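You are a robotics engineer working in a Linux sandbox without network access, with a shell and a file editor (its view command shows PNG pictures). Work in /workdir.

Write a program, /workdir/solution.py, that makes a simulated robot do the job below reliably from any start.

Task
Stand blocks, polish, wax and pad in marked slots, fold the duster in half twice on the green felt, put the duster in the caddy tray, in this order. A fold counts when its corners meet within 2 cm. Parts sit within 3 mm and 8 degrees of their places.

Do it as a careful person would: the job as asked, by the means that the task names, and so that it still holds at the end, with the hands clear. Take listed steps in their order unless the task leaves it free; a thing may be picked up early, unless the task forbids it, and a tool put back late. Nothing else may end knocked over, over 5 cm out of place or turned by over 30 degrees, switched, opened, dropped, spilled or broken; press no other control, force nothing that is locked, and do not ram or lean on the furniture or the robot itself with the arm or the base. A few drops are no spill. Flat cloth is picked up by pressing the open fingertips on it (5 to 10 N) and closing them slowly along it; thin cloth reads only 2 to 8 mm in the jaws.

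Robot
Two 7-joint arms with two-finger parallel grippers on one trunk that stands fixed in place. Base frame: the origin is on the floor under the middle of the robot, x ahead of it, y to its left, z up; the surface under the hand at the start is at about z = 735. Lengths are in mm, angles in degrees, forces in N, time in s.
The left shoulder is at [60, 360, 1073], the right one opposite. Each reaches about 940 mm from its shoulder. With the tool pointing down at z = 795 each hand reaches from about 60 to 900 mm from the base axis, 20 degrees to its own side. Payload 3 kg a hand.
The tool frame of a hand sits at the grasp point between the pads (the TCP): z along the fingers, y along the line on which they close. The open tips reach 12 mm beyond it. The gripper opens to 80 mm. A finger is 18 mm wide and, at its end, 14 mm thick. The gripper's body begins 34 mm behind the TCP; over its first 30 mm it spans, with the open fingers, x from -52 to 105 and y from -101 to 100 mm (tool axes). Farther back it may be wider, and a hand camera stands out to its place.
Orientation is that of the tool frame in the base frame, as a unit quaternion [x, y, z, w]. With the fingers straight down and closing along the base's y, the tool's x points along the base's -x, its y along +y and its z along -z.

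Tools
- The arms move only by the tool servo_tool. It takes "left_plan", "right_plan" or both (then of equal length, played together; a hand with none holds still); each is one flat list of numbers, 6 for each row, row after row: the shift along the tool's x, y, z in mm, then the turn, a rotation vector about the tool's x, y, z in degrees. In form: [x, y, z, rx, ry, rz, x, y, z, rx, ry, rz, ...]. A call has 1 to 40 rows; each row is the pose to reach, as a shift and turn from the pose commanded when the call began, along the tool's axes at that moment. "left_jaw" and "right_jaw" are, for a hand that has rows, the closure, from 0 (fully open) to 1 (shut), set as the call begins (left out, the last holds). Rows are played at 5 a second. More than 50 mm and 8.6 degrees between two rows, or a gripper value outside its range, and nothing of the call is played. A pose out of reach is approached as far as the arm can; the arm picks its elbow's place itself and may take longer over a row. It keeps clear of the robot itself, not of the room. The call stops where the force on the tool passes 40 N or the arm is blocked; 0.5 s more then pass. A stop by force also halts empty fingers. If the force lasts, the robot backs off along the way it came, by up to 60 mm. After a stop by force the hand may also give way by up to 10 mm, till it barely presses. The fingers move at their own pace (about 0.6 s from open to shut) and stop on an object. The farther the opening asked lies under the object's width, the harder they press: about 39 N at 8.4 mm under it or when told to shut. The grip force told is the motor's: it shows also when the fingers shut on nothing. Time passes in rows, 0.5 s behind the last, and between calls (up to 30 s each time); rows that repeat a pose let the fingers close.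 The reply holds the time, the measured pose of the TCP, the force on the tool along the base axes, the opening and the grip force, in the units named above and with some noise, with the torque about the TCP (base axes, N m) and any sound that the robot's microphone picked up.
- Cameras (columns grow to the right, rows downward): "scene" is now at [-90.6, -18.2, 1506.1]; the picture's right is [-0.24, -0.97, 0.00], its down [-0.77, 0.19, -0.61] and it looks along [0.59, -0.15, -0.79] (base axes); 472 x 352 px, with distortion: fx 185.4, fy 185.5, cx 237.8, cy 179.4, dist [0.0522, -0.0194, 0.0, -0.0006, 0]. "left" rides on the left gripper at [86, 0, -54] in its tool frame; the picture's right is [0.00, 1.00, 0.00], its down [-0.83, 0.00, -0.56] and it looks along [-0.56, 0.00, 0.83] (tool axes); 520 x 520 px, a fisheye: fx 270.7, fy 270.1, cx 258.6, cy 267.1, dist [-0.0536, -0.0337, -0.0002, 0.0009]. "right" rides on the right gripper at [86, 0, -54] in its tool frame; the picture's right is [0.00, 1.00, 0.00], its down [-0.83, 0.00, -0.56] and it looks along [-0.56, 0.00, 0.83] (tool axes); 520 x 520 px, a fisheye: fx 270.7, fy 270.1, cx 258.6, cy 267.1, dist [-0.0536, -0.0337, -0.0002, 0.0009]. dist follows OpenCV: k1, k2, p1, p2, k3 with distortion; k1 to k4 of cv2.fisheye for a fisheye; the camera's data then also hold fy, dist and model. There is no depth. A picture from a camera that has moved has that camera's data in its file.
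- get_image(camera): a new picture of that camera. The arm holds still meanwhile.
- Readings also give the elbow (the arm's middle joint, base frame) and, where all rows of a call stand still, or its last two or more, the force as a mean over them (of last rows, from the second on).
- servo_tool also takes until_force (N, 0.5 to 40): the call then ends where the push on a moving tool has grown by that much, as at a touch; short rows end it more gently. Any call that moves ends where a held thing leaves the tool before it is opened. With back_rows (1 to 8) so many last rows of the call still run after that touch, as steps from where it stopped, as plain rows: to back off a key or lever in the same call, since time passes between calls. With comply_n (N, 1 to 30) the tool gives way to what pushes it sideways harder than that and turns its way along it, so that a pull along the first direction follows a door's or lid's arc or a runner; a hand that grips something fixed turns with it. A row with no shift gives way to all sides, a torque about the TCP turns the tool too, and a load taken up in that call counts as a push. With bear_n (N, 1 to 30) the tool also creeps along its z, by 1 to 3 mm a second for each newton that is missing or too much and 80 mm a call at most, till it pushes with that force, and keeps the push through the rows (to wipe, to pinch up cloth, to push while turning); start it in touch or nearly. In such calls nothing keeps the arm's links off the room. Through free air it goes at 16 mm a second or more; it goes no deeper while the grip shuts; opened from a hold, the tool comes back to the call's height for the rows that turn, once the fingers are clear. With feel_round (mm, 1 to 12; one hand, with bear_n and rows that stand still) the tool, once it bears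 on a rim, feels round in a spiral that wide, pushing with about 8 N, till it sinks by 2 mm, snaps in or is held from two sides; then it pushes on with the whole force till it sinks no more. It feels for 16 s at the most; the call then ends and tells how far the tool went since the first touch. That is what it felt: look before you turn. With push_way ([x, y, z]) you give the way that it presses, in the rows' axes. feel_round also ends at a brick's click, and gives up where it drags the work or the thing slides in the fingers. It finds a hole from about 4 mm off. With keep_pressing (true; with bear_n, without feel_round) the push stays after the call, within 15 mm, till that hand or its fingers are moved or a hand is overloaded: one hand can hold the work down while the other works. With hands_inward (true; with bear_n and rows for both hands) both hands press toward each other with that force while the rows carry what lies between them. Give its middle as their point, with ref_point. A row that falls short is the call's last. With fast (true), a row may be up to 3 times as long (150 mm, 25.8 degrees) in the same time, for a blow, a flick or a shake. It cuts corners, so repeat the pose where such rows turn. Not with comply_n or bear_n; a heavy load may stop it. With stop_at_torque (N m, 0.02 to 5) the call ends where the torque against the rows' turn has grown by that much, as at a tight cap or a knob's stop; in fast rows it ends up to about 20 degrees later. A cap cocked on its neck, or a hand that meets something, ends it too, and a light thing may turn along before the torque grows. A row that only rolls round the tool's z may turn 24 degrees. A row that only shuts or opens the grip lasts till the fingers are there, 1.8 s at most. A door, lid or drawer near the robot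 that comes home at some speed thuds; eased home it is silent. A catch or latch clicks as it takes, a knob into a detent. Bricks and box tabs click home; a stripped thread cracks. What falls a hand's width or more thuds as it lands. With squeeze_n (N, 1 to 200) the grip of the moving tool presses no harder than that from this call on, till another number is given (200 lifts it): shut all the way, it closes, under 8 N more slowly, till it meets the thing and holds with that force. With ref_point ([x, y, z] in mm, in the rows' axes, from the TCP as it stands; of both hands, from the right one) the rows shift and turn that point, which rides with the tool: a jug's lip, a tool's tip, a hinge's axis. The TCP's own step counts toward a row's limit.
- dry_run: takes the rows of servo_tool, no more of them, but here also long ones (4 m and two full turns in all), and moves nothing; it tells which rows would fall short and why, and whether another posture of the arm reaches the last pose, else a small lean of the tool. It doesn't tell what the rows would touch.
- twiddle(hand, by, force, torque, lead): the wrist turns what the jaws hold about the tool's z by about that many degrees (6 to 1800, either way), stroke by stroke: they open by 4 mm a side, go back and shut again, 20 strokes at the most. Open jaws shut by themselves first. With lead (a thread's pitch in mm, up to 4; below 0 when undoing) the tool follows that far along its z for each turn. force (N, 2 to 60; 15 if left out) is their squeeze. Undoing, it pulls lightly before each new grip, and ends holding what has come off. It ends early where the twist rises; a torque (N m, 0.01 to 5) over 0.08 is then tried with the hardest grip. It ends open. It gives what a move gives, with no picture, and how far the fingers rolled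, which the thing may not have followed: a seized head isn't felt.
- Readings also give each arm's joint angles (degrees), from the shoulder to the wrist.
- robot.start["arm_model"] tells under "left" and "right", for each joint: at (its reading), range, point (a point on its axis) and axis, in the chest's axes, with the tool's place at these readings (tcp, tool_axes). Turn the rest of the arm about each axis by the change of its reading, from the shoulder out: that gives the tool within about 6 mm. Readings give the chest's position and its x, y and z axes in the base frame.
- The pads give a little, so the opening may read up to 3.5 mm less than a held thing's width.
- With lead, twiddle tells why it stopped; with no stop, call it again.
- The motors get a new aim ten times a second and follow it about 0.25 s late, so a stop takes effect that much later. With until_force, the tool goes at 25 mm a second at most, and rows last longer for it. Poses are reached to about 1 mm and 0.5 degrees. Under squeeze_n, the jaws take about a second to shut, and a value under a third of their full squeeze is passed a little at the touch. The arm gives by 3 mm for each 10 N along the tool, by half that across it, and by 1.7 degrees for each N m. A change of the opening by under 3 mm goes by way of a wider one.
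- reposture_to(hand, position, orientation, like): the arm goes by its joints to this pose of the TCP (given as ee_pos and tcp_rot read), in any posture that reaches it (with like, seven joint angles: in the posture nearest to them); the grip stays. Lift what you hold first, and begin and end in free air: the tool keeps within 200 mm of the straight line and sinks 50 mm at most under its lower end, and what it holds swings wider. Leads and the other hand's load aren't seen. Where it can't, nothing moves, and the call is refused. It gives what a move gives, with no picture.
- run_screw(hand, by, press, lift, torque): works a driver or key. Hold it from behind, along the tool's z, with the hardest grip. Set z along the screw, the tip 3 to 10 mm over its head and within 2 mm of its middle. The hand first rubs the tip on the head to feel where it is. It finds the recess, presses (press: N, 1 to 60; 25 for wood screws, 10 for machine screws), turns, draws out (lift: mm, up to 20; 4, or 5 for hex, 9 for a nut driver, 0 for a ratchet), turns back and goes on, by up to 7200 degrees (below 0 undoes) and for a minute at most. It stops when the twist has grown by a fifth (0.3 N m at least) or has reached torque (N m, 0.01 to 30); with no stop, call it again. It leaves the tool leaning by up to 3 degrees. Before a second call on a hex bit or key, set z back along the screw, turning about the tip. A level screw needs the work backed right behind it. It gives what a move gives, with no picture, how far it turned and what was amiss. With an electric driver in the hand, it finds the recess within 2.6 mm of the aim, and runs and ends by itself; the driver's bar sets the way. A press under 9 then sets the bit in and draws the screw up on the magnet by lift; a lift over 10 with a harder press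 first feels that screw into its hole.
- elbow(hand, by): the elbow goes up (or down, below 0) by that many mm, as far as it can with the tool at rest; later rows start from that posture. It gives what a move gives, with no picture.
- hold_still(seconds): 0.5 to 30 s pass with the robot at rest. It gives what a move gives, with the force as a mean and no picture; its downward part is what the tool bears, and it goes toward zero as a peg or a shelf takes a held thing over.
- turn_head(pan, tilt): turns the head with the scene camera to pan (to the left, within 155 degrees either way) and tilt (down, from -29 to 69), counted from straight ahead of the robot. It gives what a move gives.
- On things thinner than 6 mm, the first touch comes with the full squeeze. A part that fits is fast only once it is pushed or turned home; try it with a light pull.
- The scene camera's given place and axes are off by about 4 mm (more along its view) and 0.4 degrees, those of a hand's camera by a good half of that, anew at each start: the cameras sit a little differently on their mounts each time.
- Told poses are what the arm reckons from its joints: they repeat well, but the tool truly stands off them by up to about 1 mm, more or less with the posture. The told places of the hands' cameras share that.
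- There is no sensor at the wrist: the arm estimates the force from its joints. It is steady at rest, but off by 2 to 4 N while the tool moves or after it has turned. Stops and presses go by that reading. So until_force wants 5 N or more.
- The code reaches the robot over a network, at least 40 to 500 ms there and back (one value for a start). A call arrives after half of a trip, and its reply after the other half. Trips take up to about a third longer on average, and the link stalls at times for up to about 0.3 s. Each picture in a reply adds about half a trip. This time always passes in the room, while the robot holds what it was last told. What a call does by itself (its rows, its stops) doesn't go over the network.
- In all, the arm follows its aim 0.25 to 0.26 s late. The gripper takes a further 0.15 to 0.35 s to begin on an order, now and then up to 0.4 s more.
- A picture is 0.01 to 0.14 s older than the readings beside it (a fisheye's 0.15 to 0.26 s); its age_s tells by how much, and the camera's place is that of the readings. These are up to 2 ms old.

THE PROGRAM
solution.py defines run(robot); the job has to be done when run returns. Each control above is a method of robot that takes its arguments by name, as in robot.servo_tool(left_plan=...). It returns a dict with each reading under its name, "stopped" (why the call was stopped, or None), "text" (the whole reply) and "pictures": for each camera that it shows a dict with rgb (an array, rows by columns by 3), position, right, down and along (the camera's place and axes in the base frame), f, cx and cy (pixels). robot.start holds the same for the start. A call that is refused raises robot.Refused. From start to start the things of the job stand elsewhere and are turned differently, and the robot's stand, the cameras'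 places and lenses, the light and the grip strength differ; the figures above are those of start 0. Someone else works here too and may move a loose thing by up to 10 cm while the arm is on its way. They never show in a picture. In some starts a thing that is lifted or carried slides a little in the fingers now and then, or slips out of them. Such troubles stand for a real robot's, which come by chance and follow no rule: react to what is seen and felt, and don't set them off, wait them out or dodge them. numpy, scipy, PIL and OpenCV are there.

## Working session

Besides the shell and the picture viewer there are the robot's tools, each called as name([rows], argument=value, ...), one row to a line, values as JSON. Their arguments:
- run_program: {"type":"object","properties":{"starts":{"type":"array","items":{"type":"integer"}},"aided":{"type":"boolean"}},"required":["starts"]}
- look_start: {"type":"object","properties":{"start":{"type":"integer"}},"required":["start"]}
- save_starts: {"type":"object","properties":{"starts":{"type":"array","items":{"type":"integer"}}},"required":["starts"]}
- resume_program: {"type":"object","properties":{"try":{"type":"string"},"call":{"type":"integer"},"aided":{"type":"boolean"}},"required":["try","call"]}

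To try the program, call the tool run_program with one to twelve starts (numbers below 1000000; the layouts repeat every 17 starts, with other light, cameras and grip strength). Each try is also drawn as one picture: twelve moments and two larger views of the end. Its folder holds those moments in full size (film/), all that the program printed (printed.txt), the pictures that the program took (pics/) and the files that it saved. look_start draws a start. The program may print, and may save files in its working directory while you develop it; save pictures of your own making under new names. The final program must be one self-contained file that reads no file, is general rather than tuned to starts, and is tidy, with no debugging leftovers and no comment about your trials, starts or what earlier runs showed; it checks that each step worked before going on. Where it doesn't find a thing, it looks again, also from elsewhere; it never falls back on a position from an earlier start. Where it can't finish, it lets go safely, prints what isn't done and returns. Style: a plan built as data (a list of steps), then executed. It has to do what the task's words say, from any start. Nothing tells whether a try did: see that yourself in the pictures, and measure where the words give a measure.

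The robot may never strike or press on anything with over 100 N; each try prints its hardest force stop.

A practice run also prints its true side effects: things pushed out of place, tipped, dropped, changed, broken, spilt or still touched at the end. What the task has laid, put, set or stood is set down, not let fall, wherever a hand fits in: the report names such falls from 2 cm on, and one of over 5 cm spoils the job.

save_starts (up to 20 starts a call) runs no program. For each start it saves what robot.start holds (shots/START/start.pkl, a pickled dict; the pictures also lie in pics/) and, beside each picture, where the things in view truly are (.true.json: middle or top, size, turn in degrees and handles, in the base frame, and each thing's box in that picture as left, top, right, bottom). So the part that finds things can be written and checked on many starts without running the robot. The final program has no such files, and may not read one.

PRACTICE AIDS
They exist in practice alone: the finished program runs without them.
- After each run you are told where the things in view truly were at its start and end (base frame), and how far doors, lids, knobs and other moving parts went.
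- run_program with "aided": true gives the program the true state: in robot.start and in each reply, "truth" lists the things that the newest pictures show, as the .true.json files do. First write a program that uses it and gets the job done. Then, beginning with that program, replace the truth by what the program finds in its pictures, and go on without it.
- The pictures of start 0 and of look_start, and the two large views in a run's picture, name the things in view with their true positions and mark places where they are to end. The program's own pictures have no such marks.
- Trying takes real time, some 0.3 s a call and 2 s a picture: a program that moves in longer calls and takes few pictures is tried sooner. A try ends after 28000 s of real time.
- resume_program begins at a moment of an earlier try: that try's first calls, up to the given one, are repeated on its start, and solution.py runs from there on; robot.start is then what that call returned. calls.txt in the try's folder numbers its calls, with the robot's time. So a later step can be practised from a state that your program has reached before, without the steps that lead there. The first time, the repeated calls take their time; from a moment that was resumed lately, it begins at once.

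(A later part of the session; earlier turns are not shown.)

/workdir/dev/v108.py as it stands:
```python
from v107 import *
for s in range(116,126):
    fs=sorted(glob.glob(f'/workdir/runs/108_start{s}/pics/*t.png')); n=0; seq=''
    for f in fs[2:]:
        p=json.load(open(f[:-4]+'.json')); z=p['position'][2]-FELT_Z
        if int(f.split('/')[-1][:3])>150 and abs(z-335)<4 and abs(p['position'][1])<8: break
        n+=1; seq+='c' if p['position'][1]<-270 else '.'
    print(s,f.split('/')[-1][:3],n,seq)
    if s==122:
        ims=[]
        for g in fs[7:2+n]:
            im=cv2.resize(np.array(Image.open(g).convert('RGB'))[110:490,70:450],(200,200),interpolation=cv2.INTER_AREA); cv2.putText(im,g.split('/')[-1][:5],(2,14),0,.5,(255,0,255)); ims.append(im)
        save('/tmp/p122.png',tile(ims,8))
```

View /tmp/p122.png

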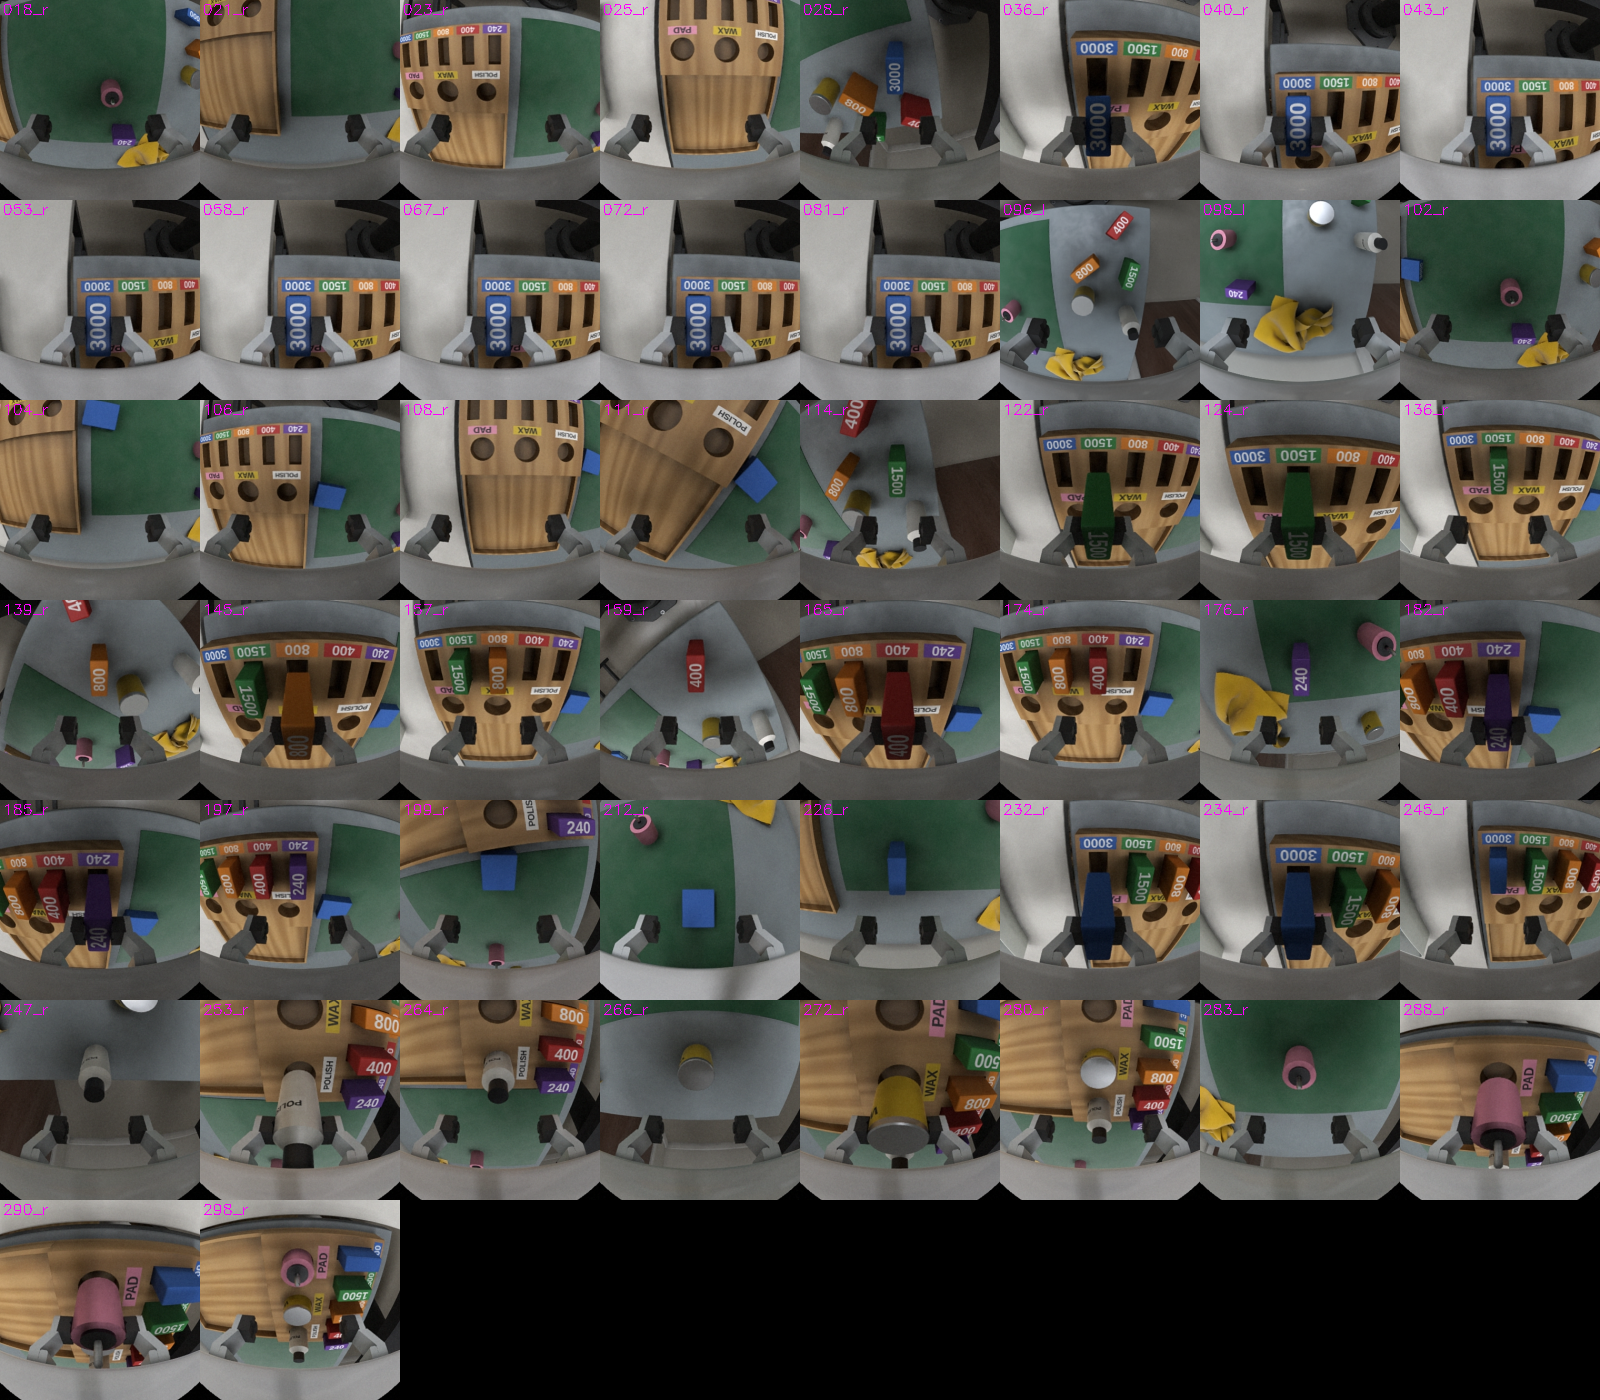

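View /tmp/v_108_start124.png

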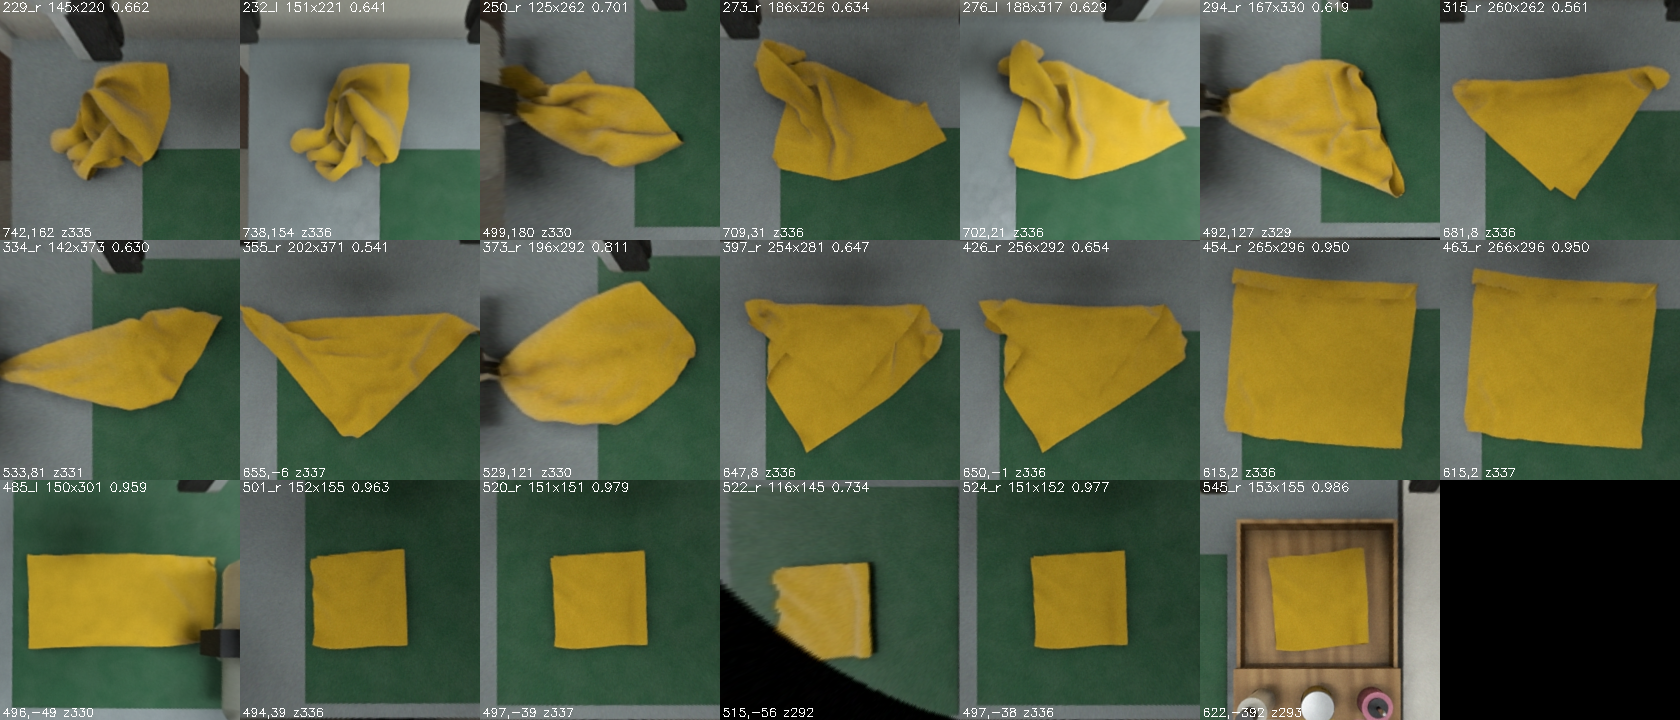

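```bash
cd /workdir/dev; sed -i 's/range(116,126)/(118,)/; s/s==122/s==118/; s/p122/p118/' v108.py; timeout 60 python3 v108.py
```

```text
118 265 44 ccc....cc.ccc.cc..cccccccc..cc.cc.cc..cc.ccc
```

View /tmp/p118.png

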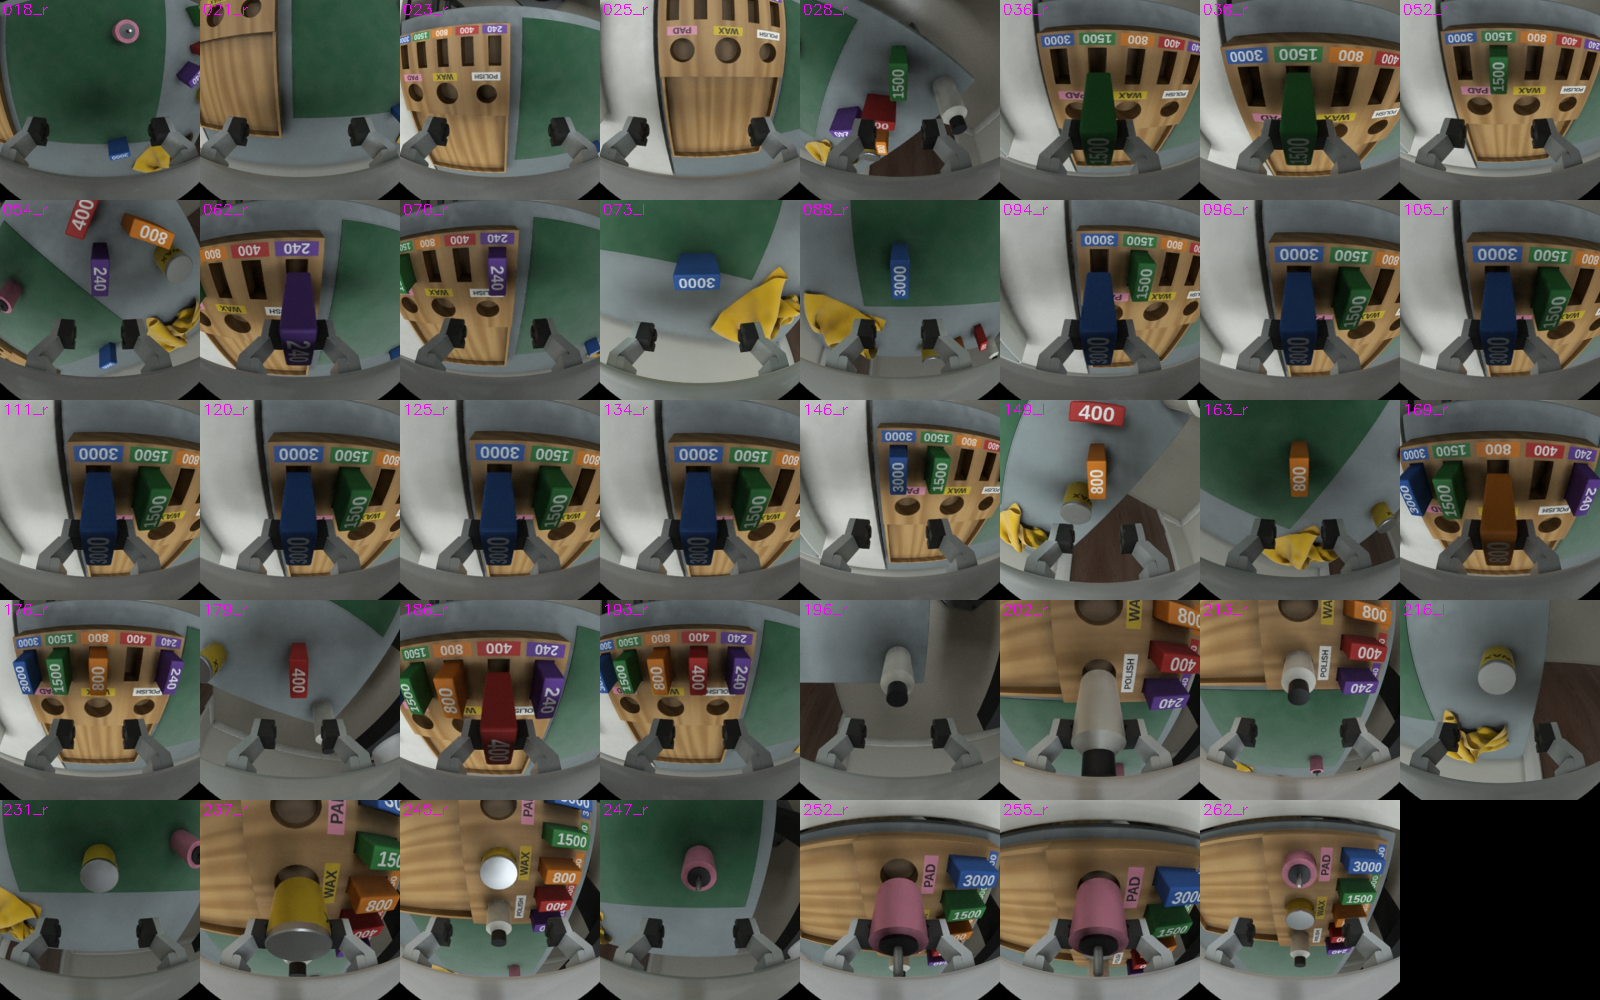

